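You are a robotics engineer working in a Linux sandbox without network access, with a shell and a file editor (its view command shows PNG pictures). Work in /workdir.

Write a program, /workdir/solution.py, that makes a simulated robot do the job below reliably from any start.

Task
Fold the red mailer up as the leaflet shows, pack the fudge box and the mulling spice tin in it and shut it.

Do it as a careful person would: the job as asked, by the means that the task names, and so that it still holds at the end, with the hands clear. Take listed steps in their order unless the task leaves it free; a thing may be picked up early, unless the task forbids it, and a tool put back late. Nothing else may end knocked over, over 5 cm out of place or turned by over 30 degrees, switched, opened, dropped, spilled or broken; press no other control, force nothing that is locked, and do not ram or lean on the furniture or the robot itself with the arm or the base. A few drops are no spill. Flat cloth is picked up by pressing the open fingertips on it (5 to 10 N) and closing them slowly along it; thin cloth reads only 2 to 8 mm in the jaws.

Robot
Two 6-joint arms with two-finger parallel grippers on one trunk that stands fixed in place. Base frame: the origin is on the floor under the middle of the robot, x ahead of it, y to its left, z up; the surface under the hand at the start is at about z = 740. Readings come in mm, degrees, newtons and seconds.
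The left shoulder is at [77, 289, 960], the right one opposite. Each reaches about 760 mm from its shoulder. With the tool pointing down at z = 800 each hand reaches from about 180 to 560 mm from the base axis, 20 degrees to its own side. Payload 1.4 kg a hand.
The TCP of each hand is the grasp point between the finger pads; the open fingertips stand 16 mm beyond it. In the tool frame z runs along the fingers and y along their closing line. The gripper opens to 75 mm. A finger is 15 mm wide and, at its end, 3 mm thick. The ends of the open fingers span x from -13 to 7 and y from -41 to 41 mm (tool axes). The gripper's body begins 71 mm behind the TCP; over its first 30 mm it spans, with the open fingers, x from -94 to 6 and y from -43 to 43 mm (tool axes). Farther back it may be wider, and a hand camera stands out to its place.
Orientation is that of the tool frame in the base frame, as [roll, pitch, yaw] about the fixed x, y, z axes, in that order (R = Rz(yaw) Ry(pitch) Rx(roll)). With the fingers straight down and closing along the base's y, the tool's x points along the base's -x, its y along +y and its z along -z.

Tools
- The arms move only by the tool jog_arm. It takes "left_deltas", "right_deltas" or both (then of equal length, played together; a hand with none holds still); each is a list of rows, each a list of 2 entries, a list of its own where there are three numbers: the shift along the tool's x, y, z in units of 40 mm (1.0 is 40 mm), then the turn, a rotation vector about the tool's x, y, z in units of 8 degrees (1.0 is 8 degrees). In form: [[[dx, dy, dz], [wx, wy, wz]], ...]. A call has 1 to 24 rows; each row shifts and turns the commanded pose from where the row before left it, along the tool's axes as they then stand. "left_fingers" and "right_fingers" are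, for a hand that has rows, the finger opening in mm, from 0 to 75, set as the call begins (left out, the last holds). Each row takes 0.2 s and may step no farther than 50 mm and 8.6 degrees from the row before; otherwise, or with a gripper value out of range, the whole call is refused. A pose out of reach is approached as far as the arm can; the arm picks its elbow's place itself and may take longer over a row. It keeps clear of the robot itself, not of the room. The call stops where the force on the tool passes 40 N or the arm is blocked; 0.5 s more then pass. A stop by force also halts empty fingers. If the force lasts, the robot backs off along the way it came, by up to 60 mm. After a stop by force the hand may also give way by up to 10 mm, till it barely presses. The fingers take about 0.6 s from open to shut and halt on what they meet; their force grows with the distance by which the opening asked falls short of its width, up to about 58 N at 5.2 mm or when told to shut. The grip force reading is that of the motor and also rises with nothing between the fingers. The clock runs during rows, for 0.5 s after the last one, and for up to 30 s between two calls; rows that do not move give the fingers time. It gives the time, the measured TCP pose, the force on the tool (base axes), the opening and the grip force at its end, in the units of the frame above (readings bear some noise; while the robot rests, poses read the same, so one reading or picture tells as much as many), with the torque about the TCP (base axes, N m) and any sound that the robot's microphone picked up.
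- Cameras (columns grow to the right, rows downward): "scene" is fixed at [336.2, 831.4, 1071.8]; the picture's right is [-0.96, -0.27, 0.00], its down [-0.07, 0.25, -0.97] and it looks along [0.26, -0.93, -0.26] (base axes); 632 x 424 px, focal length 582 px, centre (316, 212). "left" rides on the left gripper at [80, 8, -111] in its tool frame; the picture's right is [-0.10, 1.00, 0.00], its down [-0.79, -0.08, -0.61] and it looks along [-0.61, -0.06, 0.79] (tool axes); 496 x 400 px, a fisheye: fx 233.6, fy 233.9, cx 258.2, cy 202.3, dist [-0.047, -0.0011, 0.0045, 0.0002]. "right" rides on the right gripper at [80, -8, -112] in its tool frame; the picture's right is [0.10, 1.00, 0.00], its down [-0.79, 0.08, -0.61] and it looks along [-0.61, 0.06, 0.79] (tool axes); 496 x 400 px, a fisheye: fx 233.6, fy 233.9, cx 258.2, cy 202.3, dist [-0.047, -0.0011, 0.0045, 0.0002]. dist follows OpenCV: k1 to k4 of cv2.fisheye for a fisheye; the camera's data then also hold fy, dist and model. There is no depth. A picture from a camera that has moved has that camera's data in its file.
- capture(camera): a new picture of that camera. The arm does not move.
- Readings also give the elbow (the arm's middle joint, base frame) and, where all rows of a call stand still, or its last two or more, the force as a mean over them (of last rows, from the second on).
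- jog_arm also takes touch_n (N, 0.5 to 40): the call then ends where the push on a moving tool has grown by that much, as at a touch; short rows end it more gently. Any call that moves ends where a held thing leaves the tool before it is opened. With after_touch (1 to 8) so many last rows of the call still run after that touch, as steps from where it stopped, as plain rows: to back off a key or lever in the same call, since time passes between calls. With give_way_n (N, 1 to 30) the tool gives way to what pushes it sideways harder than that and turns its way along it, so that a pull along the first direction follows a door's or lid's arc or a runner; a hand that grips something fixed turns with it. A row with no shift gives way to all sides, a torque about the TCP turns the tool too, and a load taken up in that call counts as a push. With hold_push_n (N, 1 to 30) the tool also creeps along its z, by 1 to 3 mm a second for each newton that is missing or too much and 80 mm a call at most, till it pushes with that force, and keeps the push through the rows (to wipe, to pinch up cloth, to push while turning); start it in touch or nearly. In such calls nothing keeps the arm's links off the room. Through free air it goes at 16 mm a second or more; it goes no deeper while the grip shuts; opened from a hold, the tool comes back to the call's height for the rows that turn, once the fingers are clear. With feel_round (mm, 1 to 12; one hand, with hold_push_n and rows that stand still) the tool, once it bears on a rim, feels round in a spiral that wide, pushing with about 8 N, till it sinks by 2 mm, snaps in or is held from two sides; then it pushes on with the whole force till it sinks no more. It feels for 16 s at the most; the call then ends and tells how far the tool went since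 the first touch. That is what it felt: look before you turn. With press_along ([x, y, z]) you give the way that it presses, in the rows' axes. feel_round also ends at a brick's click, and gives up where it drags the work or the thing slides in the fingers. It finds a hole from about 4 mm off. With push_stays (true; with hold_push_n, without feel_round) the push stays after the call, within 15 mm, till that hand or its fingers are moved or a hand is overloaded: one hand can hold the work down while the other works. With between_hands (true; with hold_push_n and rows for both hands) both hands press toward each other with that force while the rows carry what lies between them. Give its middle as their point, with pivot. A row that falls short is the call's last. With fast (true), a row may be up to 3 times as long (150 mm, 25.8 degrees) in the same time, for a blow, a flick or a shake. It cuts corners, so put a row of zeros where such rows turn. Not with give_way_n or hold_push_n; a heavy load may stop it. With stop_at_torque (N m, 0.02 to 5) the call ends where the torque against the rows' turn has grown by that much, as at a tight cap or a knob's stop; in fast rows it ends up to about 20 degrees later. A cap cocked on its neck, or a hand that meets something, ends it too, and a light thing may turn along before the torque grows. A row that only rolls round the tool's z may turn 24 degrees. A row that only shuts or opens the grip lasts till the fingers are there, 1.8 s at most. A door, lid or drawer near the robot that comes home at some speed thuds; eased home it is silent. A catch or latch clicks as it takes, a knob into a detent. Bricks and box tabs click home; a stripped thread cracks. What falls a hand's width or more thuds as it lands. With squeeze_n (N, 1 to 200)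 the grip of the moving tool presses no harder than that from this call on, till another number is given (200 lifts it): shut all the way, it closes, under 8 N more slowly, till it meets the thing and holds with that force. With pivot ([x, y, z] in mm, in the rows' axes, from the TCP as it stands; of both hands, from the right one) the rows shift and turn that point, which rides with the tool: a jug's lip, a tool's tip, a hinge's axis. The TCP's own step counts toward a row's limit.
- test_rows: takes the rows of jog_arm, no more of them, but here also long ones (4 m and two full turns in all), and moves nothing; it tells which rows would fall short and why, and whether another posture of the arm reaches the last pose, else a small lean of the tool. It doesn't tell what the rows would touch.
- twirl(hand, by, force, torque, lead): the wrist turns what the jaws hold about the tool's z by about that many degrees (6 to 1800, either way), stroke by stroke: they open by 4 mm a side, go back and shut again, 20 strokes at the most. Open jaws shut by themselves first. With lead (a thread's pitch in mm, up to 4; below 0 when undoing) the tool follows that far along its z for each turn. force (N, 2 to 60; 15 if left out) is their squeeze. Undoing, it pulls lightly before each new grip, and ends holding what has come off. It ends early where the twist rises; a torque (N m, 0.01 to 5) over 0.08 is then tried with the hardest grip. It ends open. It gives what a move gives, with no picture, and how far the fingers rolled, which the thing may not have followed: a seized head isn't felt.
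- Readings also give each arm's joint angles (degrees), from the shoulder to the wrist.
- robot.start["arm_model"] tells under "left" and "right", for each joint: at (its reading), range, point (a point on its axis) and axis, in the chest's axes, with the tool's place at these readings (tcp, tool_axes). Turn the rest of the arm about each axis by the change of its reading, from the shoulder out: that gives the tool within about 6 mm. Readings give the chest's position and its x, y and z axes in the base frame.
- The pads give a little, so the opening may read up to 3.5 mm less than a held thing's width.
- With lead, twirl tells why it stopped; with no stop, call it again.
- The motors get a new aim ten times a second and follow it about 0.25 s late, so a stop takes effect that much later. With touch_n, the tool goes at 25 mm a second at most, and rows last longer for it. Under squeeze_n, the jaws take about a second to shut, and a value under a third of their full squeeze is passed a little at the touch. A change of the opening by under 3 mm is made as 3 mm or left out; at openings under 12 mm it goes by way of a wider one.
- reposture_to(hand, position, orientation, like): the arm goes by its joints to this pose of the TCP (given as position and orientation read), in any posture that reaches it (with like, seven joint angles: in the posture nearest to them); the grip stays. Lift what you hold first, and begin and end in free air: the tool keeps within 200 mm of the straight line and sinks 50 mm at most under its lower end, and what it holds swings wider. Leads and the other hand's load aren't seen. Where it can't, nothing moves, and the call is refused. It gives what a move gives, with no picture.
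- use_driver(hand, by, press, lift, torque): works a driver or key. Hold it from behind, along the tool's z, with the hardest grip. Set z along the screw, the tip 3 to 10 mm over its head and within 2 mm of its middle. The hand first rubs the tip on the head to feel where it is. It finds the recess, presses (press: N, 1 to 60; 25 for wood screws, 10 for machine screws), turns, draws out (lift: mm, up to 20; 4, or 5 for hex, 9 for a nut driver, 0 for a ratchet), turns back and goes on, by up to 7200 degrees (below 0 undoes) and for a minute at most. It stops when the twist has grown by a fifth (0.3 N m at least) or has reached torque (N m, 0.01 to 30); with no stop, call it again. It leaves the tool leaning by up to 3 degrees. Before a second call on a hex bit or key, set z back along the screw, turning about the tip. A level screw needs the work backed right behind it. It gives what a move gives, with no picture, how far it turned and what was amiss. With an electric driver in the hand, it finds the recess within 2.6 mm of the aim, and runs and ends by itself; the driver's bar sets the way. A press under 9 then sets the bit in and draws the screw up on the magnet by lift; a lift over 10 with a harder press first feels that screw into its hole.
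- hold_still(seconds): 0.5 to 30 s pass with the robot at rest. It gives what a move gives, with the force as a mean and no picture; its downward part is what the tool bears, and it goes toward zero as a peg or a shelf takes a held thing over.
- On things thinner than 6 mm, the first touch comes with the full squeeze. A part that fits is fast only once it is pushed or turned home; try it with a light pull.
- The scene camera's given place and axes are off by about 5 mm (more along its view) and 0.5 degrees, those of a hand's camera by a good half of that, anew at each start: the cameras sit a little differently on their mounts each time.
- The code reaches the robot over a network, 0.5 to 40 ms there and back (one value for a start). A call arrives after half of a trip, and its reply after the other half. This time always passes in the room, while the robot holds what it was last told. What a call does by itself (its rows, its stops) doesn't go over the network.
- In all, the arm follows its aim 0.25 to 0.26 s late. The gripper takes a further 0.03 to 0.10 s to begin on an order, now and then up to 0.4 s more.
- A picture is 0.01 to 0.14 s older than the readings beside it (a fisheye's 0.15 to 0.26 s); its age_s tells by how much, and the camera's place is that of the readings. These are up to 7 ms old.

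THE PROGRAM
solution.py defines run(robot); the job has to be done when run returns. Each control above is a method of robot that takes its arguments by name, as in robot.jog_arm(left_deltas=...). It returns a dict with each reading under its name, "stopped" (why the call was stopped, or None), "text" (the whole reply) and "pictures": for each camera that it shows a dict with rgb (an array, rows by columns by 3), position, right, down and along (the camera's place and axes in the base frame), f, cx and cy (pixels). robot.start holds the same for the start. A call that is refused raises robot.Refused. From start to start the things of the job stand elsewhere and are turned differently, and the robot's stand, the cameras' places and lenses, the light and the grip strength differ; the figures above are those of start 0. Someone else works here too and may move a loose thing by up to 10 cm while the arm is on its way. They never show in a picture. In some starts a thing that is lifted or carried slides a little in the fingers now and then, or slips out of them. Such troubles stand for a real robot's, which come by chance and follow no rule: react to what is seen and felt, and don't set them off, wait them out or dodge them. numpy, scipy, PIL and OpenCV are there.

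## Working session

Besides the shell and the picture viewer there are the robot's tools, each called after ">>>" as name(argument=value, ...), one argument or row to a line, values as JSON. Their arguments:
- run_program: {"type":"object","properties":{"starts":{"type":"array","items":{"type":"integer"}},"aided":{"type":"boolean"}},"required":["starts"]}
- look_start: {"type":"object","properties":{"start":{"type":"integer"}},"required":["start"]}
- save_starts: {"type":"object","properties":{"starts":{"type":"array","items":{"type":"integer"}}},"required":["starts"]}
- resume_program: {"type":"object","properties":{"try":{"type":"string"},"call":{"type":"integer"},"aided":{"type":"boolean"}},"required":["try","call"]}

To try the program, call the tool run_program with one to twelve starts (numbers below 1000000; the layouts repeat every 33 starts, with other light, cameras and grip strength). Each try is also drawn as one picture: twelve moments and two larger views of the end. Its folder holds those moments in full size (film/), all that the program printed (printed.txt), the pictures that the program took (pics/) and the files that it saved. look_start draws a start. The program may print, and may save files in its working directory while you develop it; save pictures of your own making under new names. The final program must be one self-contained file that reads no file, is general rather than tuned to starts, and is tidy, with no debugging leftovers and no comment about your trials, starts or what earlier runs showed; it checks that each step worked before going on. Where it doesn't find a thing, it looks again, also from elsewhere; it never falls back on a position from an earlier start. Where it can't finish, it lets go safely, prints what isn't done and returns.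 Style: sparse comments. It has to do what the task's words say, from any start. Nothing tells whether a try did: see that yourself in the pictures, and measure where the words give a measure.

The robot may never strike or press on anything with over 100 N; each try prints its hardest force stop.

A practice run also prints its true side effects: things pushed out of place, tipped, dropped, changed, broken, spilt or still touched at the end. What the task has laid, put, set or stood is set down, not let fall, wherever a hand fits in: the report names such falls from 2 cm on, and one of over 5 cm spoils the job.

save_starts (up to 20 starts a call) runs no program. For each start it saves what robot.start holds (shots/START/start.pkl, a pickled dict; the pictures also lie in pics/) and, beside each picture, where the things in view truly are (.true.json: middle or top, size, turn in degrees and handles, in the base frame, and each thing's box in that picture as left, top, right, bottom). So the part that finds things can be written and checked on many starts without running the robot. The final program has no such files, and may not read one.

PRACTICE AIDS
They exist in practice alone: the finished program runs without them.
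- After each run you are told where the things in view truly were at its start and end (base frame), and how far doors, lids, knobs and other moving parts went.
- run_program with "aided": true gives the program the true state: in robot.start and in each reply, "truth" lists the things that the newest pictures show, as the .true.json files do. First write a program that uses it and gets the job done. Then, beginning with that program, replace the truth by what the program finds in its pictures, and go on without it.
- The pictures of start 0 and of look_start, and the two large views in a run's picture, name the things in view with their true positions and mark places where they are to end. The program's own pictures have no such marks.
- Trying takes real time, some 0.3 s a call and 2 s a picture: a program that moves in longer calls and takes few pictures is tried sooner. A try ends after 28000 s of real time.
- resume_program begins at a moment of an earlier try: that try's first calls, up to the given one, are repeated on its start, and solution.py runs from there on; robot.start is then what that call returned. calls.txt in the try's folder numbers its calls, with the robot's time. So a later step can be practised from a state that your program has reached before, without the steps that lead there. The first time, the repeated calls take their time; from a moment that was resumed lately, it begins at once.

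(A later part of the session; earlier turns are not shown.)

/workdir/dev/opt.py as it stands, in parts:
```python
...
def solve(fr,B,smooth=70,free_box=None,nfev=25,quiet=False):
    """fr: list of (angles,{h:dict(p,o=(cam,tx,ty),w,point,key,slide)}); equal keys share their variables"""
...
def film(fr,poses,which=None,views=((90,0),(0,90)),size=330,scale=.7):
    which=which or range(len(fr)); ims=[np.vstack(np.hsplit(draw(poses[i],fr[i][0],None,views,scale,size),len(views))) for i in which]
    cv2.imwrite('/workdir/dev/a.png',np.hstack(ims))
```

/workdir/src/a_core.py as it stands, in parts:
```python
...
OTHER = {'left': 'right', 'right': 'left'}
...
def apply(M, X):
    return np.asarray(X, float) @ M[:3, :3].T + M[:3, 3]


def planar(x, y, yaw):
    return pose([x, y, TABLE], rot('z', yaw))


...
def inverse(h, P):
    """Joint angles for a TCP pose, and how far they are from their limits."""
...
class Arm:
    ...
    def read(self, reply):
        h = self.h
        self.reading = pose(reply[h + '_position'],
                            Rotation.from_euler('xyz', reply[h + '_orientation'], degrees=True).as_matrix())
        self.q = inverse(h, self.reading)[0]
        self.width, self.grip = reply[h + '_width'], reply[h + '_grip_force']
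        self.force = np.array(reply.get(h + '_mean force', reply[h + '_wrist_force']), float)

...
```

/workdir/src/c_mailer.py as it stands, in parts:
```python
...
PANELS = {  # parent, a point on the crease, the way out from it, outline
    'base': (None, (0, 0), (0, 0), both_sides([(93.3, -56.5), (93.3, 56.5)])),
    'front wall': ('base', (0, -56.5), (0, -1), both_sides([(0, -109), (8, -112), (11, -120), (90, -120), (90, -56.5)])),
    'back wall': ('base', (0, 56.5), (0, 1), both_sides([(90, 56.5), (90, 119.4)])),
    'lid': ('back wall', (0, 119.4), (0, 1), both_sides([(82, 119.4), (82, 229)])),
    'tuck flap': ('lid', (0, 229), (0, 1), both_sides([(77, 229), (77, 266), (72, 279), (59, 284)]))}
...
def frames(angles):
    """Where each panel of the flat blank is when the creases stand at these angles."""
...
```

```bash
cd /workdir; cat dev/dv.py dev/flat.py dev/walls.py dev/sides.py dev/e26.py dev/mk.sh dev/lg.sh dev/v.py
```

```text
# ================================================================ DEV
import os, pickle, glob, time, traceback
np.set_printoptions(precision=1, suppress=True, linewidth=220)
_lf = None
def say(*a):
    global _lf
    if _lf is None: _lf = open('log.txt', 'w')
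    print(*a, file=_lf, flush=True)
class Spy:
    def __init__(s, robot):
        s.r = robot; s.start = robot.start; s.Refused = robot.Refused; s.n = 0; s.truth = {}; s.pics = []; s.note(robot.start); s.tag=None
    def note(s, r):
        for t in r.get('truth', []) or []: s.truth[t['name'].replace('red mailer ', '')] = dict(t, n=s.n)
    def __getattr__(s, k):
        def f(**kw):
            r = getattr(s.r, k)(**kw); s.n += 1; s.note(r)
            extra = [l[:200] for l in r['text'].split('\n') if l and not l.startswith(('time', 'left_', 'right_', 'chest', 'stops so far')) and 'joints allow' not in l]
            if extra and k not in ('capture','test_rows'): say('   !', s.n, extra)
            return r
        return f
SHORT = {'front wall':'F','back wall':'B','left front ear':'lfe','right front ear':'rfe','left back ear':'lbe','right back ear':'rbe','left outer wall':'lo','right outer wall':'ro','left wall top':'lt','right wall top':'rt','left inner wall':'li','right inner wall':'ri','lid':'L','left lid wing':'lw','right lid wing':'rw','tuck flap':'T'}
def angles_text(spy):
    return ' '.join(f"{SHORT.get(n,n)}={t['now']:.1f}{'' if t['n']==spy.n else '?'}" for n, t in sorted(spy.truth.items()) if abs(t.get('now', 0)) > .6)
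PIV={'front wall':(0,-56.5),'back wall':(0,56.5),'lid':(0,119.4),'tuck flap':(0,229)}
for _h,_s in OUT.items(): PIV.update({_h+' outer wall':(93.3*_s,0),_h+' wall top':(156.3*_s,0),_h+' inner wall':(163.1*_s,0),_h+' front ear':(90*_s,-88.8),_h+' back ear':(90*_s,88.8),_h+' lid wing':(82.2*_s,172.7)})
def true_angles(spy): return {n:t['now'] for n,t in spy.truth.items() if n in PANELS}
def true_box(spy):
    m = spy.truth['red mailer']; F=frames(true_angles(spy)); a=[[0,0]]; b=[m['centre'][:2]]
    for n,t in spy.truth.items():
        if n in PIV and t['n']==m['n']: a.append(apply(F[n],[*PIV[n],1.5])[:2]); b.append(t['pivot'][:2])
    a=np.array(a); b=np.array(b)
    o=least_squares(lambda v:np.r_[(a@rot('z',v[2])[:2,:2].T+v[:2]-b).ravel(),v[2]-m['yaw']],[*m['centre'][:2],m['yaw']],loss='soft_l1')
    return planar(*o.x)
def show(H, tag, B, hs=HANDS, point=TIP):
    spy = H.robot; o = f'[{spy.n}] {tag:8s}'; I = inv(B)
    for h in hs:
        a = H.arm[h]; o += f" {h[0]}:{apply(I @ a.now(), point)} e{apply(I @ a.now(), point) - apply(I @ a.goal, point)} f{I[:3,:3]@a.push[0]} w{a.width:.1f} g{a.grip:.0f}"
    m = spy.truth.get('red mailer')
    say(o, '|', angles_text(spy), '|', *((gap(B,true_box(spy))[[0,1,5]], m['centre'][2]-741, m['tilt']) if m else ()))
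def snap(H, cam, tag):
    p = H.picture(cam); cv2.imwrite(f'{tag}_{cam}.png', p['rgb'][:, :, ::-1]); return p
def checkpoint(H, name, **extra):
    spy = H.robot; H.robot = None; r = H.reply; H.reply = {k: v for k, v in r.items() if k != 'pictures'}
    pickle.dump(dict(H=H.__dict__ | dict(arm={h: a.__dict__ for h, a in H.arm.items()}), n=spy.n, truth=spy.truth, extra=extra), open(f'cp_{name}.pkl', 'wb')); H.robot = spy
    say('CHECKPOINT', name, os.path.basename(os.getcwd()), spy.n)
def restore(robot, run, name):
    d = pickle.load(open(f'/workdir/runs/{run}/cp_{name}.pkl', 'rb')); spy = Spy(robot); spy.n = d['n']; spy.truth = d['truth'] | spy.truth
    H = Hands.__new__(Hands); H.__dict__.update(d['H']); H.robot = spy
    for h in HANDS:
        a = Arm.__new__(Arm); a.push=(np.zeros(3),TIP); a.__dict__.update(H.arm[h]); H.arm[h] = a
    return H, d['extra']


HALF=[(11,-120),(89,-120),(91,-116.5),(116,-116.5),(141,-103.5),(141,-61),(94,-61),(94,-58),(156,-58),(156,-53),(163,-52.5),(223.5,-51),(223.5,51),(163,52.5),(156,53),(156,58),(94,58),(94,61),(141,61),(141,103.5),(116,116.5),(91,116.5),(83,122),(100,127),(120,146),(134,170),(134,203),(83,221),(82,229),(77,229),(77,266),(72,279),(59,284)]
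def outline(half,gap=5,skip=4):
    P=np.array(half+[(-x,y) for x,y in half[::-1]],float); pts=[]; nor=[]
    for a,b in zip(P[:-1],P[1:]):
        L=np.linalg.norm(b-a); d=(b-a)/L
        if L<2*skip+1 or (abs(abs(a[1])-57.5)<2 and abs(abs(b[1])-57.5)<2 and max(abs(a[0]),abs(b[0]))<140): continue
        for t in np.linspace(skip,L-skip,max(1,int((L-2*skip)/gap)+1)):
            q=a+d*t
            if abs(abs(q[1])-57.5)<2 and abs(q[0])<145: continue
            pts.append([*q,0]); nor.append([d[1],-d[0],0])
    return np.array(pts),np.array(nor)
def shades(p):
    if 'red' not in p:
        f=p['rgb'].astype(np.float32); p['red']=(f[...,0]-f[...,1])/(f[...,0]+f[...,1]+12); p['lum']=f[...,1]
    return p['red'],p['lum']
def edges(p,C,pts,nor,reach):
    red,lum=shades(p); X=pts.copy()
    X[:,2]+=np.where(((C[:3,3]-pts)*nor).sum(1)>0,0,2.5)
    u=project(p,C,X); t=project(p,C,X+np.cross([0,0,1],nor))-u; t/=np.linalg.norm(t,axis=1,keepdims=True)+1e-9
    n=np.stack([t[:,1],-t[:,0]],1); n*=np.sign(((project(p,C,X+nor)-u)*n).sum(1))[:,None]
    s=np.arange(-reach-3,reach+3.01,.5); S=u[:,None]+n[:,None]*s[None,:,None]
    Rd=sample(red,S); G=sample(lum,S); k=6
    ok=(Rd[:,:-2*k]>.3)&(Rd[:,2*k:]<.18)&(G[:,2*k:]>1.8*G[:,:-2*k]+10)
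    mid=(G[:,:-2*k]+G[:,2*k:])/2; a=G[:,k:-k]; b=G[:,k+1:1-k]
    ok&=(a<=mid)&(b>mid)
    off=s[k:-k][None]+.5*(mid-a)/np.maximum(b-a,1e-3)
    j=np.where(ok,np.abs(off),1e9).argmin(1); i=np.arange(len(j)); good=ok[i,j]
    return X[good],(u+n*off[i,j][:,None])[good],n[good],good
def fitcam(p,C,reaches=(24,16,10,6,3,3)):
    pts,nor=outline(HALF)
    for reach in reaches:
        X,u,n,g=edges(p,C,pts,nor,reach)
        f=lambda v:np.concatenate([((project(p,C@nudge(v),X)-u)*n).sum(1),v[:3]/20,v[3:]/5])
        o=least_squares(f,np.zeros(6),loss='soft_l1' if reach>6 else 'cauchy',f_scale=max(.5,reach/8)); C=C@nudge(o.x)
    cov=inv(o.jac.T@o.jac)*2+np.diag([.5]*3+[.12]*3)**2
    return C,o.fun[:-6],np.linalg.cholesky(inv(cov)).T
def calibrate(arm,S,B):
    def f(v):
        c=CAL_MEAN+v*CAL_SPREAD
        return np.concatenate([W@gap(B@C,arm.camera(q,c,0)) for q,C,W in S]+[v])
    o=least_squares(f,(arm.cal-CAL_MEAN)/CAL_SPREAD,max_nfev=5); arm.cal=CAL_MEAN+o.x*CAL_SPREAD
    return o.fun[:-30].std()
HOME={h:pose([260,380*SIDE[h],950],DOWN) for h in HANDS}
def dev_calibrate(H,B):
    H.move(**HOME)
    for h in HANDS:
        s=SIDE[h]; arm=H.arm[h]; S=[]
        arm.sight_tips(H.picture(h))
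        for p,az,tilt,roll in (((0,0,130),45,10,0),((-60,60,90),30,25,50),((-80,-40,60),90,40,0),((-40,-40,60),90,10,-90),((20,20,60),20,20,-40),((0,60,80),70,35,60),((0,-30,60),100,15,40)):
            P=B@put([p[0]*s,p[1],p[2]],lean(90-s*az,tilt,s*roll))
            if arm.solve(P)[1]<3: say('skip',h,p); continue
            H.move(**{h:P},wait=2); pic=H.picture(h); arm.sight_tips(pic)
            C0=inv(B)@arm.camera(); C,res,W=fitcam(pic,C0)
            if res.std()<.8 and len(res)>60: S.append((arm.q.copy(),C,W))
            e=apply(C@inv(arm.mount),TIP)-apply(C0@inv(arm.mount),TIP)
            say(h,len(res),res.std().round(2),'pred err',e,'fit',calibrate(arm,S,B).round(2),'track',apply(arm.now(),TIP)-apply(arm.goal,TIP)); arm.goal=arm.now()
        say(arm.cal,np.array(arm.tips).T,arm.drag)
        H.move(**{h:HOME[h]})
def loc(H,h,B,tag='x'):
    """box pose as this hand sees it"""
    arm=H.arm[h]; pic=snap(H,h,tag); C,res,W=fitcam(pic,inv(B)@arm.camera(),(10,6,3,3)); B2=arm.camera()@inv(C)
    say('loc',h,len(res),res.std().round(2),'tip',apply(inv(B2)@arm.now(),TIP),'was',apply(inv(B)@arm.now(),TIP),turn_of((inv(B)@B2)[:3,:3])); return B2
def drag(H,h,B,B2,roll=0,spot=(0,0)):
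    R=lean(0,0,roll); P=put([*spot,3],R)
    H.move(**{h:[B@raised(P,80),B@raised(P,8)]},fingers={h:75}); H.move(**{h:B@raised(P,-1)},step=5); H.move(**{h:B@P},force={h:([0,0,-12],TIP)})
    d=unit(B2[:3,3]-B[:3,3]); way=[planar(*(B[:2,3]+(B2-B)[:2,3]*t),yaw_of(B)+t*wrap(yaw_of(B2)-yaw_of(B)))@P for t in np.linspace(0,1,9)[1:]]
    H.move(**{h:way},force={h:(3.*d+[0,0,-12],TIP)},step=20); show(H,'dragged',B2,[h])
    H.move(**{h:[raised(H.arm[h].now(),4),B2@raised(P,120)]})
def dev_park(H,h,name,to):
    t=H.robot.truth[name]; c=np.array(t['centre'],float); c[2]=743
    P=max((put(c,lean(t['yaw']+a,0)) for a in (0,180)),key=lambda P:inverse(h,P)[1]); Q=put([*to,743],lean(0,0))
    H.move(**{h:[raised(P,90),P]},fingers={h:75}); H.grip(h,0,wait=8,squeeze_n=10); say('grip',H.arm[h].width,H.arm[h].grip)
    H.move(**{h:[raised(P,50),raised(Q,50),Q]}); H.grip(h,75); H.move(**{h:raised(Q,150)}); say(H.robot.truth[name])
def sync(W):
    W.B=true_box(W.hands.robot); W.angles=true_angles(W.hands.robot)
def fold_back(W,peak=162):
    H=W.hands
    W.hold('right',(0,-30),tilted(180,4,33),0,16)
    def at(t,r,tilt):
        p,n=on_panel('back wall',t,(0,56.5+r,-3)); return put(p,tilted(180,8,-tilt)),n*crease_moment(180,t,W.angles['back wall'])/r
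    t0=W.angles['back wall']
    P=at(t0,200,80)[0]; P=raised(P,-14); P[2,3]=max(P[2,3],42)
    W.reach('left',pose([0,70,0])@P,0); W.go('left',P); show(H,'under',W.B)
    for k in [(max(t0,34),185,80),(43,130,80),(54,70,72),(72,52,62),(90,50,55),(110,50,47),(127,50,40)]:
        P,f=at(*k); W.go('left',P,force=f,step=20); show(H,'b%d'%k[0],W.B)
    P=inv(W.B)@H.arm['right'].goal
    W.go('right',[raised(P,4),P@pose([0,0,-70]),pose([0,-90,-10])@P@pose([0,0,-110])]); show(H,'left',W.B)
    for k in [(145,50,35),(peak,50,30)]:
        P,f=at(*k); W.go('left',P,force=f,step=10); show(H,'b%d'%k[0],W.B)
    H.insist('left',W.B[:3,:3]@unit(f)); show(H,'insist',W.B); snap(H,'scene','back')
    W.go('left',[at(t,50,tl)[0] for t,tl in ((140,35),(115,45),(90,55),(70,62))],step=15); W.go('left',pose([0,50,20])@W.at('left')); show(H,'done',W.B)

def fold_front(W,peak=150):
    H=W.hands; t0=W.angles['front wall']; tb=W.angles['back wall']
    p,n=on_panel('back wall',tb,(10,56.5+12,-4)); S=put(p,tilted(180,3,-50))
    W.reach('left',pose([0,25,10])@S,0); W.go('left',S,step=10)
    R=tilted(180,0,10); edge=on_panel('front wall',t0,(0,-120,0))[0]
    W.reach('right',put([25,edge[1]-22,60],R),0); W.go('right',put([25,edge[1]-16,min(edge[2]-12,40)],R)); show(H,'ready',W.B)
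    def push(t,p,r):
        n=on_panel('front wall',t,(0,0,0))[1]; f=n*crease_moment(180,t,t0)/r
        if t<90: f=np.array([0,crease_moment(180,t,t0)/(r*np.sin(np.radians(t))),0])
        P=put([25,*p],R); stop=np.array([0,-f[1] if t<140 else 0,0])
        H.move(left=W.B@S,right=W.B@P,force={'right':(W.B[:3,:3]@f,TIP),'left':(W.B[:3,:3]@stop,TIP)},step=12); show(H,'f%d'%t,W.B); return f
    for t,p,r in ((45,(-98,24),62),(60,(-82,32),60),(90,(-61,45),50),(120,(-36,44),50),(135,(-25,38),50),(peak,on_panel('front wall',peak,(0,-56.5-50,-3))[0][1:],50)):
        if t>t0+8: f=push(t,p,r)
    H.insist('right',W.B[:3,:3]@unit(f),most=18); show(H,'insist',W.B); snap(H,'scene','front')
    W.go('right',[put([25,*p],R) for p in ((-30,42),(-62,52),(-90,60),(-100,90))],step=15)
    W.go('left',pose([0,40,25])@S); show(H,'done',W.B)


def wall_grasp(x,camera,leaning,angle,depth=36):
    M=frames({'front wall':angle})['front wall']@inv(frames({'front wall':90})['front wall'])
    return M@put([x,-56.5,1.5+depth],tilted(camera,leaning,0))
def take_wall(W,h,x,camera,leaning):
    H=W.hands; P=wall_grasp(x,camera,leaning,W.angles['front wall'])
    up=-frames(W.angles)['front wall'][:3,1]
    W.reach(h,pose(45*up)@P,36); W.go(h,P,step=15); H.settle(h); H.grip(h,0,wait=7,squeeze_n=30); show(H,'took',W.B,[h])
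    W.held=(x,camera,leaning)
def carry(W,h,G,angle):
    H=W.hands; B=W.B; P=wall_grasp(*W.held,angle); by=wrap(yaw_of(G)-yaw_of(B))
    H.move(**{h:[planar(*(B[:2,3]+(G-B)[:2,3]*t),yaw_of(B)+by*t)@P for t in np.linspace(0,1,9)]},step=25,spin=6); H.settle(h); W.B=G; show(H,'carried',G,[h])
def drop_wall(W,h):
    H=W.hands; W.go(h,inv(W.B)@H.arm[h].goal); H.grip(h,40,squeeze_n=200); W.go(h,[raised(W.at(h),z) for z in (40,70)])
def mirrored(s,p,o,point=TIP):
    return put([s*p[0],p[1],p[2]],tilted(o[0] if s>0 else 180-o[0],s*o[1],o[2]),point)
EAR_WAY={'front':(35,[(-12,(-88,-25,16)),(40,(-88,-25,15)),(85,(-88,-29,18)),(125,(-94,-38,16)),(157,(-96,-35,2))]),
         'back':(18,[(-14,(-86,-63,3)),(40,(-114,-47,4)),(85,(-135,-31,18)),(125,(-145,-15,25)),(157,(-135,5,38))])}
def fold_ear(W,side,which,peak=157):
    H=W.hands; s=OUT[side]; name=f'{side} {which} ear'; r,keys=EAR_WAY[which]; y=(56.5+r)*(1 if which=='back' else -1)
    def at(t,force=True):
        o=[np.interp(t,[k[0] for k in keys],[k[1][i] for k in keys]) for i in range(3)]
        M=frames({**W.angles,name:t})[name]; P=mirrored(s,(0,0,0),o); P=put(apply(M,(s*130,y,-4)),P[:3,:3])
        return P,M[:3,2]*crease_moment(55,t,W.angles.get(name,0))/40
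    t0=W.angles.get(name,0)-12
    P=at(t0)[0]; W.reach(side,P@pose([0,0,-55]),0); W.go(side,P); show(H,'ready',W.B)
    for t in (15,40,65,85,105,125,142,peak):
        P,f=at(t); W.go(side,P,force=f,step=12); show(H,'e%d'%t,W.B,[side])
    H.insist(side,W.B[:3,:3]@unit(f),most=6); show(H,'insist',W.B); snap(H,'scene',which)
    P=at(peak-8)[0]; W.go(side,[P,raised(P,25),raised(P,60)],step=15); show(H,'done',W.B)
def fold_side(W,side):
    H=W.hands; s=OUT[side]; o=OTHER[side]; G=W.at(o)
    edge=pose([-s*93.3,0,0]); tip=lambda a:edge@pose(R=rot('y',-s*a))@inv(edge)@G
    W.reach(side,mirrored(s,(255,-14,25),(-90,-60,9)),0)
    W.go(o,[tip(a) for a in (3,5,7)],force=-4*UP,step=8,spin=3); show(H,'tilted',W.B)
    W.go(side,[mirrored(s,(235,-14,12),(-90,-60,9)),mirrored(s,(203,-14,12),(-90,-60,9))],step=20)
    W.go(o,[tip(a) for a in (5,3,0)],force=-4*UP,step=8,spin=3); W.go(o,G,force=-9*UP); show(H,"under",W.B); sync(W); snap(H,'scene','under')
    for (a,b,c),r,y,w,ori,F in (((15,3,3),42,-14,0,(-90,-62,9),.7),((30,8,8),42,-14,0,(-90,-65,10),1),((48,17,16),42,-14,0,(-90,-60,13),1.3),((65,28,26),42,-12,0,(-90,-50,21),1.6),((78,37,34),40,-6,25,(-90,-40,29),2),((88,45,42),38,2,52,(-90,-32,36),2.5)):
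        M=frames({side+' outer wall':a,side+' wall top':b,side+' inner wall':c})[side+' inner wall']
        pt=(0,s*(w/2+1.5*(w>0)),16); P=put(apply(M,(s*(163.1+r),y,-2)),mirrored(s,(0,0,0),ori)[:3,:3],pt)
        W.go(side,P,force=F*M[:3,2],point=pt,opening=w,step=12,wait=2); show(H,'s%d'%a,W.B,[side],pt)
    for y,z,w,tx,F in ((8,38,50,-22,2),(12,28,46,-12,2.5),(14,19,40,-4,2),(14,11,36,0,4)):
        pt=(0,-s*w/2,16); P=mirrored(s,(95,y,z),(-90,tx,42),pt); W.go(side,P,force=-F*UP,point=pt,opening=w,step=6,wait=3); show(H,'z%d'%z,W.B,[side],pt)
    checkpoint(H,'palm',B=W.B)
    for w,F in ((22,4),(7,4),(7,16),(13,16),(22,16)):
        pt=(0,-s*max(w,9.5)/2,16); P=mirrored(s,(95,17,11),(-90,0,42),pt); W.go(side,P,force=-F*UP,point=pt,opening=w,wait=4); show(H,'w%d'%w,W.B,[side],pt)
    W.go(side,W.at(side),force=0*UP); W.go(side,W.at(side)@pose([0,0,-75])); show(H,'away',W.B)
def take_side(W,h):
    H=W.hands; P=mirrored(OUT[h],(90,0,30),(-90,0,35))
    W.reach(h,P@pose([0,0,-60]),34); W.go(h,P,step=15); H.settle(h); H.grip(h,0,wait=7,squeeze_n=30); W.go(h,P,force=-6*UP); show(H,'took',W.B,[h])
def right_back_wall(W,side):
    H=W.hands; s=OUT[side]; o=(-86,-63,3); at=lambda x,t,off:mirrored(s,on_panel('back wall',t,(x,56.5+26,-off))[0],o)
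    t=W.angles['back wall']
    W.reach(side,at(150,t-14,14),0); W.go(side,at(80,t-14,14)); W.go(side,at(80,94,5),force=[0,-4,0],step=8); show(H,'upright',W.B,[side])
    W.go(side,[at(80,70,14),at(160,70,14)]); show(H,'off',W.B,[side])
def take_ears(W,side):
    H=W.hands; s=OUT[side]; at=lambda y,z:mirrored(s,(90,y,z),(-90,0,38))
    W.reach(side,at(0,75),30)
    for y0,z0 in ((24,32),(11,30)):
        W.go(side,at(y0,z0),step=15); H.settle(side); H.grip(side,0,wait=8,squeeze_n=7); show(H,'nipped',W.B,[side])
        W.go(side,at(10,15),force=-8*UP,step=4); show(H,'down',W.B,[side])
        if y0>20: W.go(side,W.at(side),force=0*UP,opening=24,squeeze_n=200); show(H,'let',W.B,[side])
    H.grip(side,0,wait=6,squeeze_n=45); show(H,'clamped',W.B,[side])
def run(robot):
    H,x=restore(robot,'050_start2','lside'); spy=H.robot; W=Folder(H,true_box(spy)); sync(W)
    W.go('left',raised(W.at('left'),60)); W.rest('left')
    drop_wall(W,'right'); W.rest('right'); sync(W)
    checkpoint(H,'tray',B=W.B)
    for i,p in enumerate(((600,150,930),(640,110,860))):
        P=put(p,lean(-15,75)); say(inverse('left',P)); W.travel('left',P,75); snap(H,'left','leaf%d'%i)
#!/bin/bash
cd /workdir; cat src/*.py dev/dv.py "$@" > solution.py
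#!/bin/bash
# compact log: lg.sh [run] [tail n]
cd /workdir; d=$(ls -d runs/${1:-}* | tail -1); echo $d; tail -${2:-200} $d/log.txt | sed -E 's/ +/ /g; s/\[ /[/g; s/\. /.0 /g; s/ f\[0.0 0.0 0.\]//g; s/ (l|r)(i|o|t|w)=-?[01]\.[0-9]\??//g; s/ L=-?[01]\.[0-9]\??//' ; tail -15 $d/printed.txt
import sys,glob,os
sys.path.insert(0,'/workdir/dev')
from mont import mont
from PIL import Image
# usage: v.py run tag1 tag2 ... [crop=l,t,r,b] [cols=n] [w=px]
a=sys.argv[1:]; o=dict(x.split('=') for x in a if '=' in x); a=[x for x in a if '=' not in x]
runs=sorted(glob.glob('/workdir/runs/*'))
d=runs[-1] if a[0]=='-' else [r for r in runs if os.path.basename(r).startswith(a[0])][-1]
fs=[]
for t in a[1:]: fs+=sorted(glob.glob(f'{d}/{t}_*.png') or glob.glob(f'{d}/{t}.png') or glob.glob(f'{d}/{t}'),key=os.path.getmtime)
ims=[]
for f in fs:
    im=Image.open(f).convert('RGB')
    if 'crop' in o and im.size[0]>600: im=im.crop(tuple(map(int,o['crop'].split(','))))
    if 'hcrop' in o and im.size[0]==496: im=im.crop(tuple(map(int,o['hcrop'].split(','))))
    ims.append(im.point(lambda v:int(255*(v/255)**.75)))
w=int(o.get('w',520)); cols=min(int(o.get('cols',3)),len(ims))
mont(ims,'/workdir/dev/a.png',cols,(w,int(w*ims[0].size[1]/ims[0].size[0])),[os.path.basename(f)[:-4] for f in fs])
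```

```bash
cd /workdir; ls runs | tail -5; ls runs/051_start2 runs/051_start2/film; cat dev/opt.py dev/pl.py dev/p8.py; dev/lg.sh 051
```

```text
047_start2
048_start2
049_start2
050_start2
051_start2
runs/051_start2:
calls.txt
cp_tray.pkl
film
film.png
leaf0_left.png
leaf1_left.png
log.txt
pics
printed.txt
solution.py

runs/051_start2/film:
00_369s.png
01_369s.png
02_389s.png
03_389s.png
04_410s.png
05_410s.png
06_432s.png
07_432s.png
08_455s.png
09_455s.png
10_475s.png
11_475s.png
exec(open('/workdir/dev/pl.py').read())
from functools import lru_cache
WANT=dict(joint=(16,4),stand=(28,6),body=(14,4),finger=(3.5,1.2),table=(14,4),arm=(25,8),other=(30,7))
_cl={}
def cloud(A):
    k=tuple(sorted(A.items()))
    if k not in _cl: _cl[k]=card_dots(A)
    return _cl[k]
def margins(h,P,opening,B,X,point=TIP,near=20):
    q,m=inverse(h,B@P); b=arm_balls(h,q,opening)
    Xt=apply(inv(P),X); k=norm(Xt-[0,0,-70],axis=1)<170; Xt=Xt[k]
    r=dict(joint=m,stand=stand_gap(h,b),body=50,finger=20)
    if len(Xt):
        f,body=hull_gaps(np.eye(4),opening,Xt); far=norm(Xt-point,axis=1)>near
        r['body']=min(50,body.min()-1.5); r['finger']=min(20,f[far].min()-1.5) if far.any() else 20
    r['table']=min(min(apply(P,c)[:,2].min() for c,_ in BODY_HULLS),(b[9:16,2]-b[9:16,3]).min()-TABLE,min(apply(P,c[c[:,2]<10])[:,2].min() for c,_ in hand_hulls(opening)[:2])+10)
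    bb=apply(inv(B),b[:16,:3]); r['arm']=(norm(bb[:,None]-X[None,::9],axis=2)-b[:16,3:]).min()
    return r,b
def soft(r): return [np.logaddexp(0,(WANT[k][0]-v)/WANT[k][1]*2-2)/2 for k,v in r.items()]
def to_lean(R):
    z=R[:,2]; tilt=np.degrees(np.arccos(-z[2])); az=np.degrees(np.arctan2(z[1],z[0])); roll=yaw_of(lean(az,tilt).T@R)
    return np.array([wrap(az+180-roll),az,tilt])
def ori(v):
    """camera azimuth, and tilt of the fingers toward box x and y"""
    return facing(v[0],np.degrees(np.arctan2(v[2],v[1])),np.hypot(v[1],v[2]))
def solve(fr,B,smooth=70,free_box=None,nfev=25,quiet=False):
    """fr: list of (angles,{h:dict(p,o=(cam,tx,ty),w,point,key,slide)}); equal keys share their variables"""
    var={}
    for i,(A,hs) in enumerate(fr):
        for h,s in hs.items():
            s['k']=s.get('key',(h,i)); var.setdefault(s['k'],np.r_[s['o'],np.zeros(len(s.get('slide',[])))])
    ks=list(var); at=np.cumsum([0]+[len(var[k]) for k in ks]); ix={k:slice(at[i],at[i+1]) for i,k in enumerate(ks)}
    x0=np.r_[np.concatenate([var[k] for k in ks]),B]; memo={}
    fb=np.array(free_box if free_box is not None else (1e-3,)*3,float)
    def one(i,h,x):
        A,hs=fr[i]; s=hs[h]; v=x[ix[s['k']]]; key=(i,h,v.tobytes(),x[-3:].tobytes())
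        if key not in memo:
            p=np.array(s['p'],float)+sum((v[3+j]*unit(d) for j,d in enumerate(s.get('slide',[]))),np.zeros(3))
            P=put(p,ori(v),s.get('point',TIP)); memo[key]=(*margins(h,P,s.get('w',0),planar(*x[-3:]),cloud(A),s.get('point',TIP),s.get('near',20)),P,p)
        return memo[key]
    def f(x,rep=False):
        res=[]; last={}
        for i,(A,hs) in enumerate(fr):
            o={h:one(i,h,x) for h in hs}
            for h,s in hs.items():
                v=x[ix[s['k']]]; res+=soft(o[h][0]); res+=list((v[:3]-s['o'])/s.get('keep',250)); res+=[v[3+j]/norm(d) for j,d in enumerate(s.get('slide',[]))]
                if h in last: res+=list((v[:3]-last[h])/smooth)
                last[h]=v[:3]
            g=ball_gap(o['left'][1],o['right'][1]) if len(o)==2 else 99
            res+=soft(dict(other=g))
            if rep: print(i,' | '.join(f"{h[0]} p{o[h][3].round()} o{x[ix[hs[h]['k']]][:3].round()} "+' '.join(f'{k[0]}{v:.0f}' for k,v in o[h][0].items() if v<WANT[k][0]) for h in hs),f'other {g:.0f}' if g<30 else '')
        return np.r_[res,(x[-3:]-B)/fb]
    n=len(x0)-(3 if free_box is None else 0); full=lambda y:np.r_[y,x0[n:]]
    def jac(y):
        r0=f(full(y)); return np.column_stack([(f(full(y+1.*e))-f(full(y-1.*e)))/2 for e in np.eye(n)])
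    o=least_squares(lambda y:f(full(y)),x0[:n],jac,max_nfev=nfev,x_scale=20); x=full(o.x)
    print('cost %.2f'%o.cost,'box',x[-3:].round())
    if not quiet: f(x,True)
    return o.cost,x,[[(one(i,h,x)[2],hs[h].get('w',0)) for h in hs] for i,(A,hs) in enumerate(fr)]
def film(fr,poses,which=None,views=((90,0),(0,90)),size=330,scale=.7):
    which=which or range(len(fr)); ims=[np.vstack(np.hsplit(draw(poses[i],fr[i][0],None,views,scale,size),len(views))) for i in which]
    cv2.imwrite('/workdir/dev/a.png',np.hstack(ims))
import glob
for f in sorted(glob.glob('/workdir/src/[a-c]_*.py')): exec(open(f).read())
np.set_printoptions(precision=1, suppress=True, linewidth=220)
def canon(x,y=0,yaw=0): return planar(x,y,-90+yaw)
def rooms(h,P,opening,B,angles,other=None,skip=(),cloud=None):
    """P in box frame -> dict of margins"""
    W=B@P; q,m=inverse(h,W); b=arm_balls(h,q,opening)
    X=card_dots(angles) if cloud is None else cloud
    f,body=hull_gaps(P,opening,X)
    Xt=apply(inv(P),X); neartip=(Xt[:,2]>16-22)&(np.abs(Xt[:,0]+5)<30)&(np.abs(Xt[:,1])<opening/2+20)&(Xt[:,2]<40)
    fin=hull_gaps(P,opening,card_dots(angles,skip))[0].min() if skip else (f[~neartip].min())
    low=min(apply(P,c)[:,2].min() for c,_ in BODY_HULLS)
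    bb=np.c_[apply(inv(B),b[:16,:3]),b[:16,3]]
    arm=(norm(bb[:,None,:3]-X[None,::5],axis=2)-bb[:,3:]).min()
    r=dict(joint=m,stand=stand_gap(h,b),body=body.min()-1.5,finger=fin-1.5,table=low,arm=arm)
    if other is not None: r['other']=ball_gap(b,other)
    return r
def worst(rs):
    return {k:round(float(min(r[k] for r in rs)),1) for k in rs[0]}
def balls_at(h,P,B,opening): return arm_balls(h,inverse(h,B@P)[0],opening)
def draw(items,angles,fn='/workdir/dev/a.png',views=((0,0),(90,0),(0,90)),scale=1.1,size=520):
    ims=[]
    for az,el in views:
        V=rot('x',-90+el)@rot('z',-az); im=np.full((size,size,3),255,np.uint8)
        pr=lambda X:(lambda Y:np.c_[size/2+Y[:,0]*scale,size*.72-Y[:,1]*scale-(el>45)*size*.2])(np.asarray(X,float)@V.T).astype(np.int32)
        for n,M in frames(angles).items():
            o=np.array(PANELS[n][3],float); cv2.polylines(im,[pr(apply(M,np.c_[o,np.full(len(o),1.5)]))],True,(0,0,200),1,cv2.LINE_AA)
        for (P,op),col in zip(items,((200,0,0),(0,130,0),(0,0,0),(150,0,150))):
            for c,_ in hand_hulls(op): cv2.polylines(im,[cv2.convexHull(pr(apply(P,c)))],True,col,1,cv2.LINE_AA)
        ims.append(im)
    im=np.hstack(ims)
    if fn: cv2.imwrite(fn,im)
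    return im
exec(open('/workdir/src/f_skills.py').read())
def score(w,wt=dict(joint=1.2,stand=1,body=1.2,table=1.2,other=1,finger=2.5,arm=1)):
    v=np.array([w[k]*wt[k] for k in w]); return float(-4*np.log(np.exp(-np.clip(v,-100,200)/4).sum()))
def optimise(f,x0,sig,lo=None,hi=None,n=24,it=18,seed=0):
    rng=np.random.default_rng(seed); m=np.array(x0,float); s=np.array(sig,float); best=(f(m)[0],m.copy())
    for _ in range(it):
        X=m+s*rng.standard_normal((n,len(m)))
        if lo is not None: X=np.clip(X,lo,hi)
        v=np.array([f(x)[0] for x in X]); o=np.argsort(-v)[:n//4]
        if v[o[0]]>best[0]: best=(v[o[0]],X[o[0]].copy())
        s=.7*s+.3*np.sqrt(((X[o]-m)**2).mean(0)); m=X[o].mean(0)
    return best[1],f(best[1])
def face(M,spot,psi,s,flip=1):
    """grasp on a back-wall-like panel (radial +y), hand leaning psi toward s*x"""
    u=np.array([s*np.sin(np.radians(psi)),np.cos(np.radians(psi)),0]); z=-u; x=flip*np.array([-s*u[1],s*u[0],0])
    return M@put([*spot,1.5],np.column_stack([x,np.cross(z,x),z]))
exec(open('/workdir/dev/p7.py').read().split("if __name__")[0])
W0={'front wall':91,'back wall':91,'left front ear':90,'left back ear':90}
def holder(A):
    return dict(p=(-90,10,14),o=(-90,0,37),key='hold',w=3,near=75,keep=np.array([2,2,100]),slide=[(0,3,0),(0,0,4)])
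B=(430,0,-90); ims=[]
for fr in (ear('front'),ear('back'),side()):
    c,x,poses=solve(fr,B)
    film(fr,poses,[0,2,-1],views=((90,0),(0,90)),size=330,scale=.8); ims.append(cv2.imread('/workdir/dev/a.png'))
cv2.imwrite('/workdir/dev/a.png',ims[1])
runs/051_start2
CHECKPOINT tray 051_start2 305
(array([15.7, 24.6, 118.8, -38.5, 90.7, 0.2]), np.float64(49.54029150679045))
(array([19.3, 43.3, 107.1, -45.3, 94.2, 1.1]), np.float64(42.672770497610955))
```

View /workdir/start0/pics/000_scene.png

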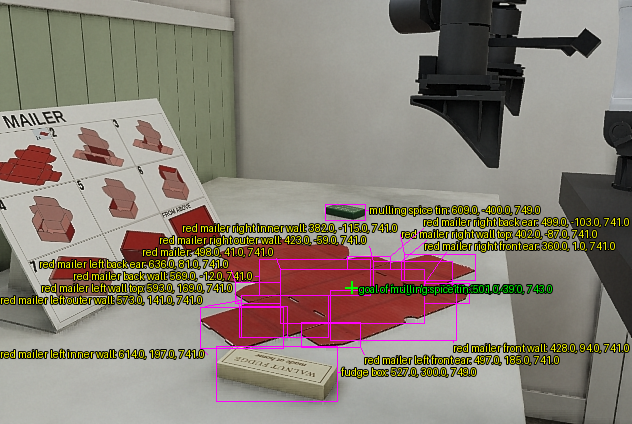

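View /workdir/runs/051_start2/film.png

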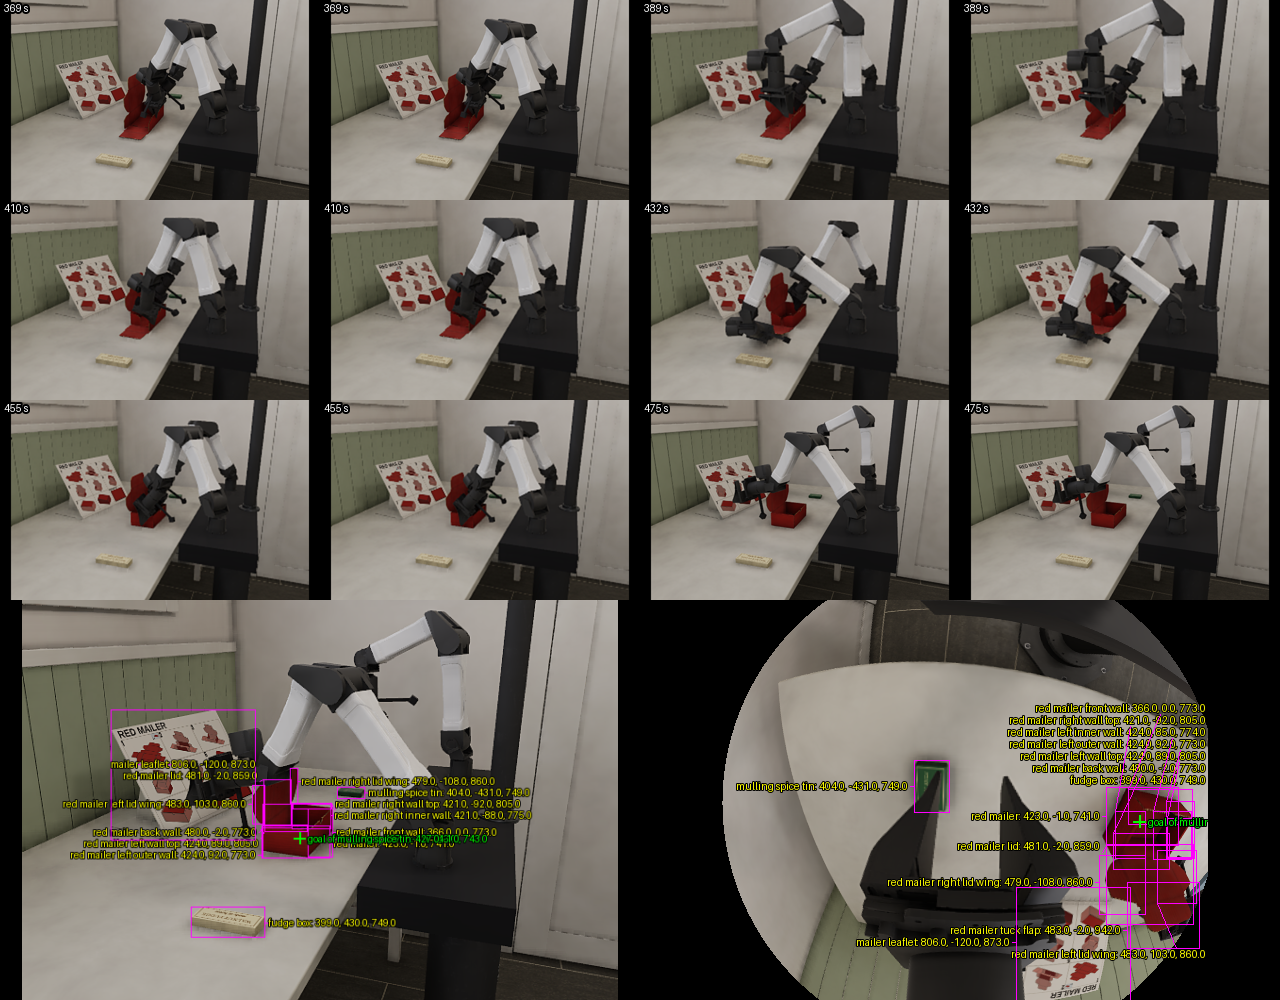

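```bash
cd /workdir; python3 -c "
import pickle
d=pickle.load(open('runs/051_start2/cp_tray.pkl','rb'))
for k,v in d['truth'].items(): print(k,v)
" | cut -c1-420; cat shots/2/pics/000_scene.true.json | head -c 1500
```

```text
red mailer {'name': 'red mailer', 'centre': [423.0, -1.0, 741.0], 'size': [186.0, 113.0, 3.0], 'yaw': -91.0, 'tilt': 0, 'foot_top_z': [740.0, 743.0], 'n': 305}
fudge box {'name': 'fudge box', 'centre': [399.0, 430.0, 749.0], 'size': [125.0, 42.0, 18.0], 'yaw': 1.0, 'tilt': 0, 'foot_top_z': [740.0, 758.0], 'n': 305}
inside {'name': 'red mailer inside', 'top': [427.0, -1.0, 743.0], 'size': [142.0, 86.0], 'yaw': -91.0, 'n': 305}
mulling spice tin {'name': 'mulling spice tin', 'centre': [404.0, -431.0, 749.0], 'size': [80.0, 48.0, 18.0], 'yaw': -179.0, 'tilt': 0, 'foot_top_z': [740.0, 758.0], 'n': 305}
right front ear {'name': 'red mailer right front ear', 'centre': [390.0, -91.0, 772.0], 'handles': [[409.0, -91.0, 768.0]], 'moves': 'turns', 'axis': [-0.01, 0.0, 1.0], 'pivot': [365.0, -90.0, 774.0], 'now': 89.5, 'shut_open': [90.0, 0.0], 'n': 305}
right inner wall {'name': 'red mailer right inner wall', 'centre': [421.0, -88.0, 775.0], 'handles': [[421.0, -87.0, 752.0]], 'moves': 'turns', 'axis': [-1.0, 0.02, 0.0], 'pivot': [421.0, -88.0, 806.0], 'now': 100.4, 'shut_open': [90.0, 0.0], 'n': 305}
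right wall top {'name': 'red mailer right wall top', 'centre': [422.0, -92.0, 805.0], 'moves': 'turns', 'axis': [-1.0, 0.02, 0.0], 'pivot': [422.0, -95.0, 805.0], 'now': 79.5, 'shut_open': [90.0, 0.0], 'n': 299}
right outer wall {'name': 'red mailer right outer wall', 'centre': [421.0, -95.0, 773.0], 'moves': 'turns', 'axis': [-1.0, 0.02, 0.0], 'pivot': [421.0, -95.0, 741.0], 'now': 89.7, 'shut_open': [90.0, 0.0], 'n': 305}
front wall {'name': 'red mailer front wall', 'centre': [366.0, 0.0, 773.0], 'moves': 'turns', 'axis': [0.02, 1.0, 0.0], 'pivot': [366.0, 0.0, 741.0], 'now': 89.6, 'shut_open': [90.0, 0.0], 'n': 305}
right back ear {'name': 'red mailer right back ear', 'centre': [453.0, -92.0, 772.0], 'handles': [[434.0, -92.0, 768.0]], 'moves': 'turns', 'axis': [-0.02, 0.0, -1.0], 'pivot': [478.0, -92.0, 774.0], 'now': 89.5, 'shut_open': [90.0, 0.0], 'n': 305}
back wall {'name': 'red mailer back wall', 'centre': [480.0, -2.0, 773.0], 'moves': 'turns', 'axis': [-0.02, -1.0, 0.0], 'pivot': [479.0, -2.0, 741.0], 'now': 89.1, 'shut_open': [90.0, 0.0], 'n': 304}
right lid wing {'name': 'red mailer right lid wing', 'centre': [479.0, -108.0, 860.0], 'handles': [[479.0, -130.0, 871.0]], 'moves': 'turns', 'axis': [-0.02, 0.0, -1.0], 'pivot': [480.0, -84.0, 858.0], 'now': 0.0, 'shut_open': [90.0, 0.0], 'n': 305}
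left front ear {'name': 'red mailer left front ear', 'centre': [392.0, 89.0, 772.0], 'handles': [[412.0, 89.0, 768.0]], 'moves': 'turns', 'axis': [0.01, 0.0, -1.0], 'pivot': [367.0, 89.0, 774.0], 'now': 89.5, 'shut_open': [90.0, 0.0], 'n': 305}
left outer wall {'name': 'red mailer left outer wall', 'centre': [424.0, 92.0, 773.0], 'moves': 'turns', 'axis': [1.0, -0.02, 0.0], 'pivot': [424.0, 92.0, 741.0], 'now': 89.6, 'shut_open': [90.0, 0.0], 'n': 305}
lid {'name': 'red mailer lid', 'centre': [481.0, -2.0, 859.0], 'moves': 'turns', 'axis': [-0.02, -1.0, 0.0], 'pivot': [480.0, -2.0, 804.0], 'now': -0.2, 'shut_open': [90.0, 0.0], 'n': 304}
left inner wall {'name': 'red mailer left inner wall', 'centre': [424.0, 85.0, 774.0], 'handles': [[424.0, 85.0, 750.0]], 'moves': 'turns', 'axis': [1.0, -0.02, 0.0], 'pivot': [424.0, 86.0, 805.0], 'now': 89.4, 'shut_open': [90.0, 0.0], 'n': 305}
left wall top {'name': 'red mailer left wall top', 'centre': [424.0, 89.0, 805.0], 'moves': 'turns', 'axis': [1.0, -0.02, 0.0], 'pivot': [424.0, 92.0, 805.0], 'now': 89.9, 'shut_open': [90.0, 0.0], 'n': 305}
left back ear {'name': 'red mailer left back ear', 'centre': [456.0, 88.0, 772.0], 'handles': [[436.0, 89.0, 768.0]], 'moves': 'turns', 'axis': [0.02, 0.0, 1.0], 'pivot': [481.0, 88.0, 774.0], 'now': 89.5, 'shut_open': [90.0, 0.0], 'n': 305}
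left lid wing {'name': 'red mailer left lid wing', 'centre': [483.0, 103.0, 860.0], 'handles': [[483.0, 126.0, 871.0]], 'moves': 'turns', 'axis': [0.02, 0.0, 1.0], 'pivot': [482.0, 80.0, 858.0], 'now': -0.0, 'shut_open': [90.0, 0.0], 'n': 305}
tuck flap {'name': 'red mailer tuck flap', 'centre': [483.0, -2.0, 942.0], 'handles': [[483.0, -2.0, 962.0]], 'moves': 'turns', 'axis': [-0.02, -1.0, 0.0], 'pivot': [482.0, -2.0, 914.0], 'now': -0.0, 'shut_open': [90.0, 0.0], 'n': 304}
{"time_s": 0.0, "things": [{"name": "red mailer", "centre": [394.0, 55.0, 741.0], "size": [186.0, 113.0, 3.0], "yaw": -88.0, "tilt": 0, "foot_top_z": [740.0, 743.0], "box": [260, 248, 331, 283]}, {"name": "fudge box", "centre": [485.0, 322.0, 749.0], "size": [125.0, 42.0, 18.0], "yaw": 28.0, "tilt": 0, "foot_top_z": [740.0, 758.0], "box": [169, 295, 238, 317]}, {"name": "red mailer inside", "top": [398.0, 55.0, 743.0], "size": [142.0, 86.0], "yaw": -88.0}, {"name": "mulling spice tin", "centre": [320.0, -296.0, 749.0], "size": [80.0, 48.0, 18.0], "yaw": -126.0, "tilt": 0, "foot_top_z": [740.0, 758.0], "box": [349, 213, 381, 227]}, {"name": "red mailer right front ear", "centre": [312.0, -63.0, 741.0], "handles": [[317.0, -83.0, 741.0]], "moves": "turns", "axis": [-1.0, -0.04, 0.0], "pivot": [309.0, -39.0, 741.0], "now": -0.0, "shut_open": [90.0, 0.0], "box": [333, 246, 358, 256]}, {"name": "red mailer right inner wall", "centre": [402.0, -139.0, 741.0], "handles": [[403.0, -162.0, 741.0]], "moves": "turns", "axis": [-1.0, -0.04, 0.0], "pivot": [401.0, -108.0, 741.0], "now": 0.0, "shut_open": [90.0, 0.0], "box": [296, 231, 342, 243]}, {"name": "red mailer right wall top", "centre": [401.0, -105.0, 741.0], "moves": "turns", "axis": [-1.0, -0.04, 0.0], "pivot": [401.0, -101.0, 741.0], "now": 0.0, "shut_open":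 [90.0, 0.0], "box": [297, 239, 337, 244]}, {"name": "red mailer right outer wall", "centre": [399.0, -70.0, 741.0], "moves": "turns", "axis": [-1.0, -0.04, 0.0], "pivot": [
```

```bash
cd /workdir
cat > dev/p9.py <<'EOF'
exec(open('/workdir/dev/opt.py').read())
TRAY={k:90 for k in PANELS if k not in ('base','lid','tuck flap','left lid wing','right lid wing')}
def hold(s=-1,x=40): return dict(p=(s*x,-56.5,37),o=(180 if s<0 else 0,-s*35,0),key='hold',w=3,near=75,keep=np.array([1,100,1]),slide=[(20,0,0)])
def wing(s=1,tuck=58,lid=0):
    fr=[]; h='right' if s>0 else 'left'
    for t in (0,45,90,130,168):
        A={**TRAY,'lid':lid,'tuck flap':tuck,h+' lid wing':t}; M=frames(A)[h+' lid wing']
        p=apply(M,(s*(82+38),180,-1)); w=max(0,apply(frames(A)['lid'],(0,180,0))[1]+3-p[1])
        fr.append((A,{h:dict(p=p,o=(CAM,-s*65,0),w=w,point=(0,SG*w/2,16),near=45,key='w',keep=np.array([8,100,30])),OTHER[h]:hold(-s)}))
    return fr
if __name__=='__main__':
    for CAM,SG in ((0,-1),(180,1)):
        fr=wing(); c,x,poses=solve(fr,(430,0,-90))
        print(poses[0][0][0][:3,:3].round(2), inverse('right',planar(430,0,-90)@poses[2][0][0]))
    film(fr,poses,[0,2,4],views=((0,0),(0,90)),size=400,scale=.8)
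EOF
python3 dev/p9.py
```

```text
cost 0.56 box [430.   0. -90.]
0 r p[120.  59. 125.] o[  0. -77.  12.] j14 | l p[-40. -56.  37.] o[180.  49.   0.]  
1 r p[111.  31. 125.] o[  0. -77.  12.] j15 | l p[-40. -56.  37.] o[180.  49.   0.]  
2 r p[ 85.  19. 125.] o[  0. -77.  12.]  | l p[-40. -56.  37.] o[180.  49.   0.]  
3 r p[ 59.  26. 125.] o[  0. -77.  12.]  | l p[-40. -56.  37.] o[180.  49.   0.]  
4 r p[ 45.  46. 125.] o[  0. -77.  12.] f3 | l p[-40. -56.  37.] o[180.  49.   0.]  
[[ 0.2 -0.1 -1. ]
 [ 0.1 -1.   0.1]
 [-1.  -0.2 -0.2]] (array([  8.7,  27.1, 133.8, -36.5,  21.2, -41.8]), np.float64(19.17705351515191))
cost 0.23 box [430.   0. -90.]
0 r p[120.  59. 125.] o[180. -69.  -7.]  | l p[-40. -56.  37.] o[180.  49.   0.]  
1 r p[111.  31. 125.] o[180. -69.  -7.]  | l p[-40. -56.  37.] o[180.  49.   0.]  
2 r p[ 85.  19. 125.] o[180. -69.  -7.]  | l p[-40. -56.  37.] o[180.  49.   0.]  
3 r p[ 59.  26. 125.] o[180. -69.  -7.]  | l p[-40. -56.  37.] o[180.  49.   0.]  
4 r p[ 45.  46. 125.] o[180. -69.  -7.] j13 f3 | l p[-40. -56.  37.] o[180.  49.   0.]  
[[-0.4 -0.1 -0.9]
 [ 0.1  1.  -0.1]
 [ 0.9 -0.1 -0.4]] (array([  4.3,  45.9, 102.9,  34.9,  20.9,  91.3]), np.float64(18.936210554405875))
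```

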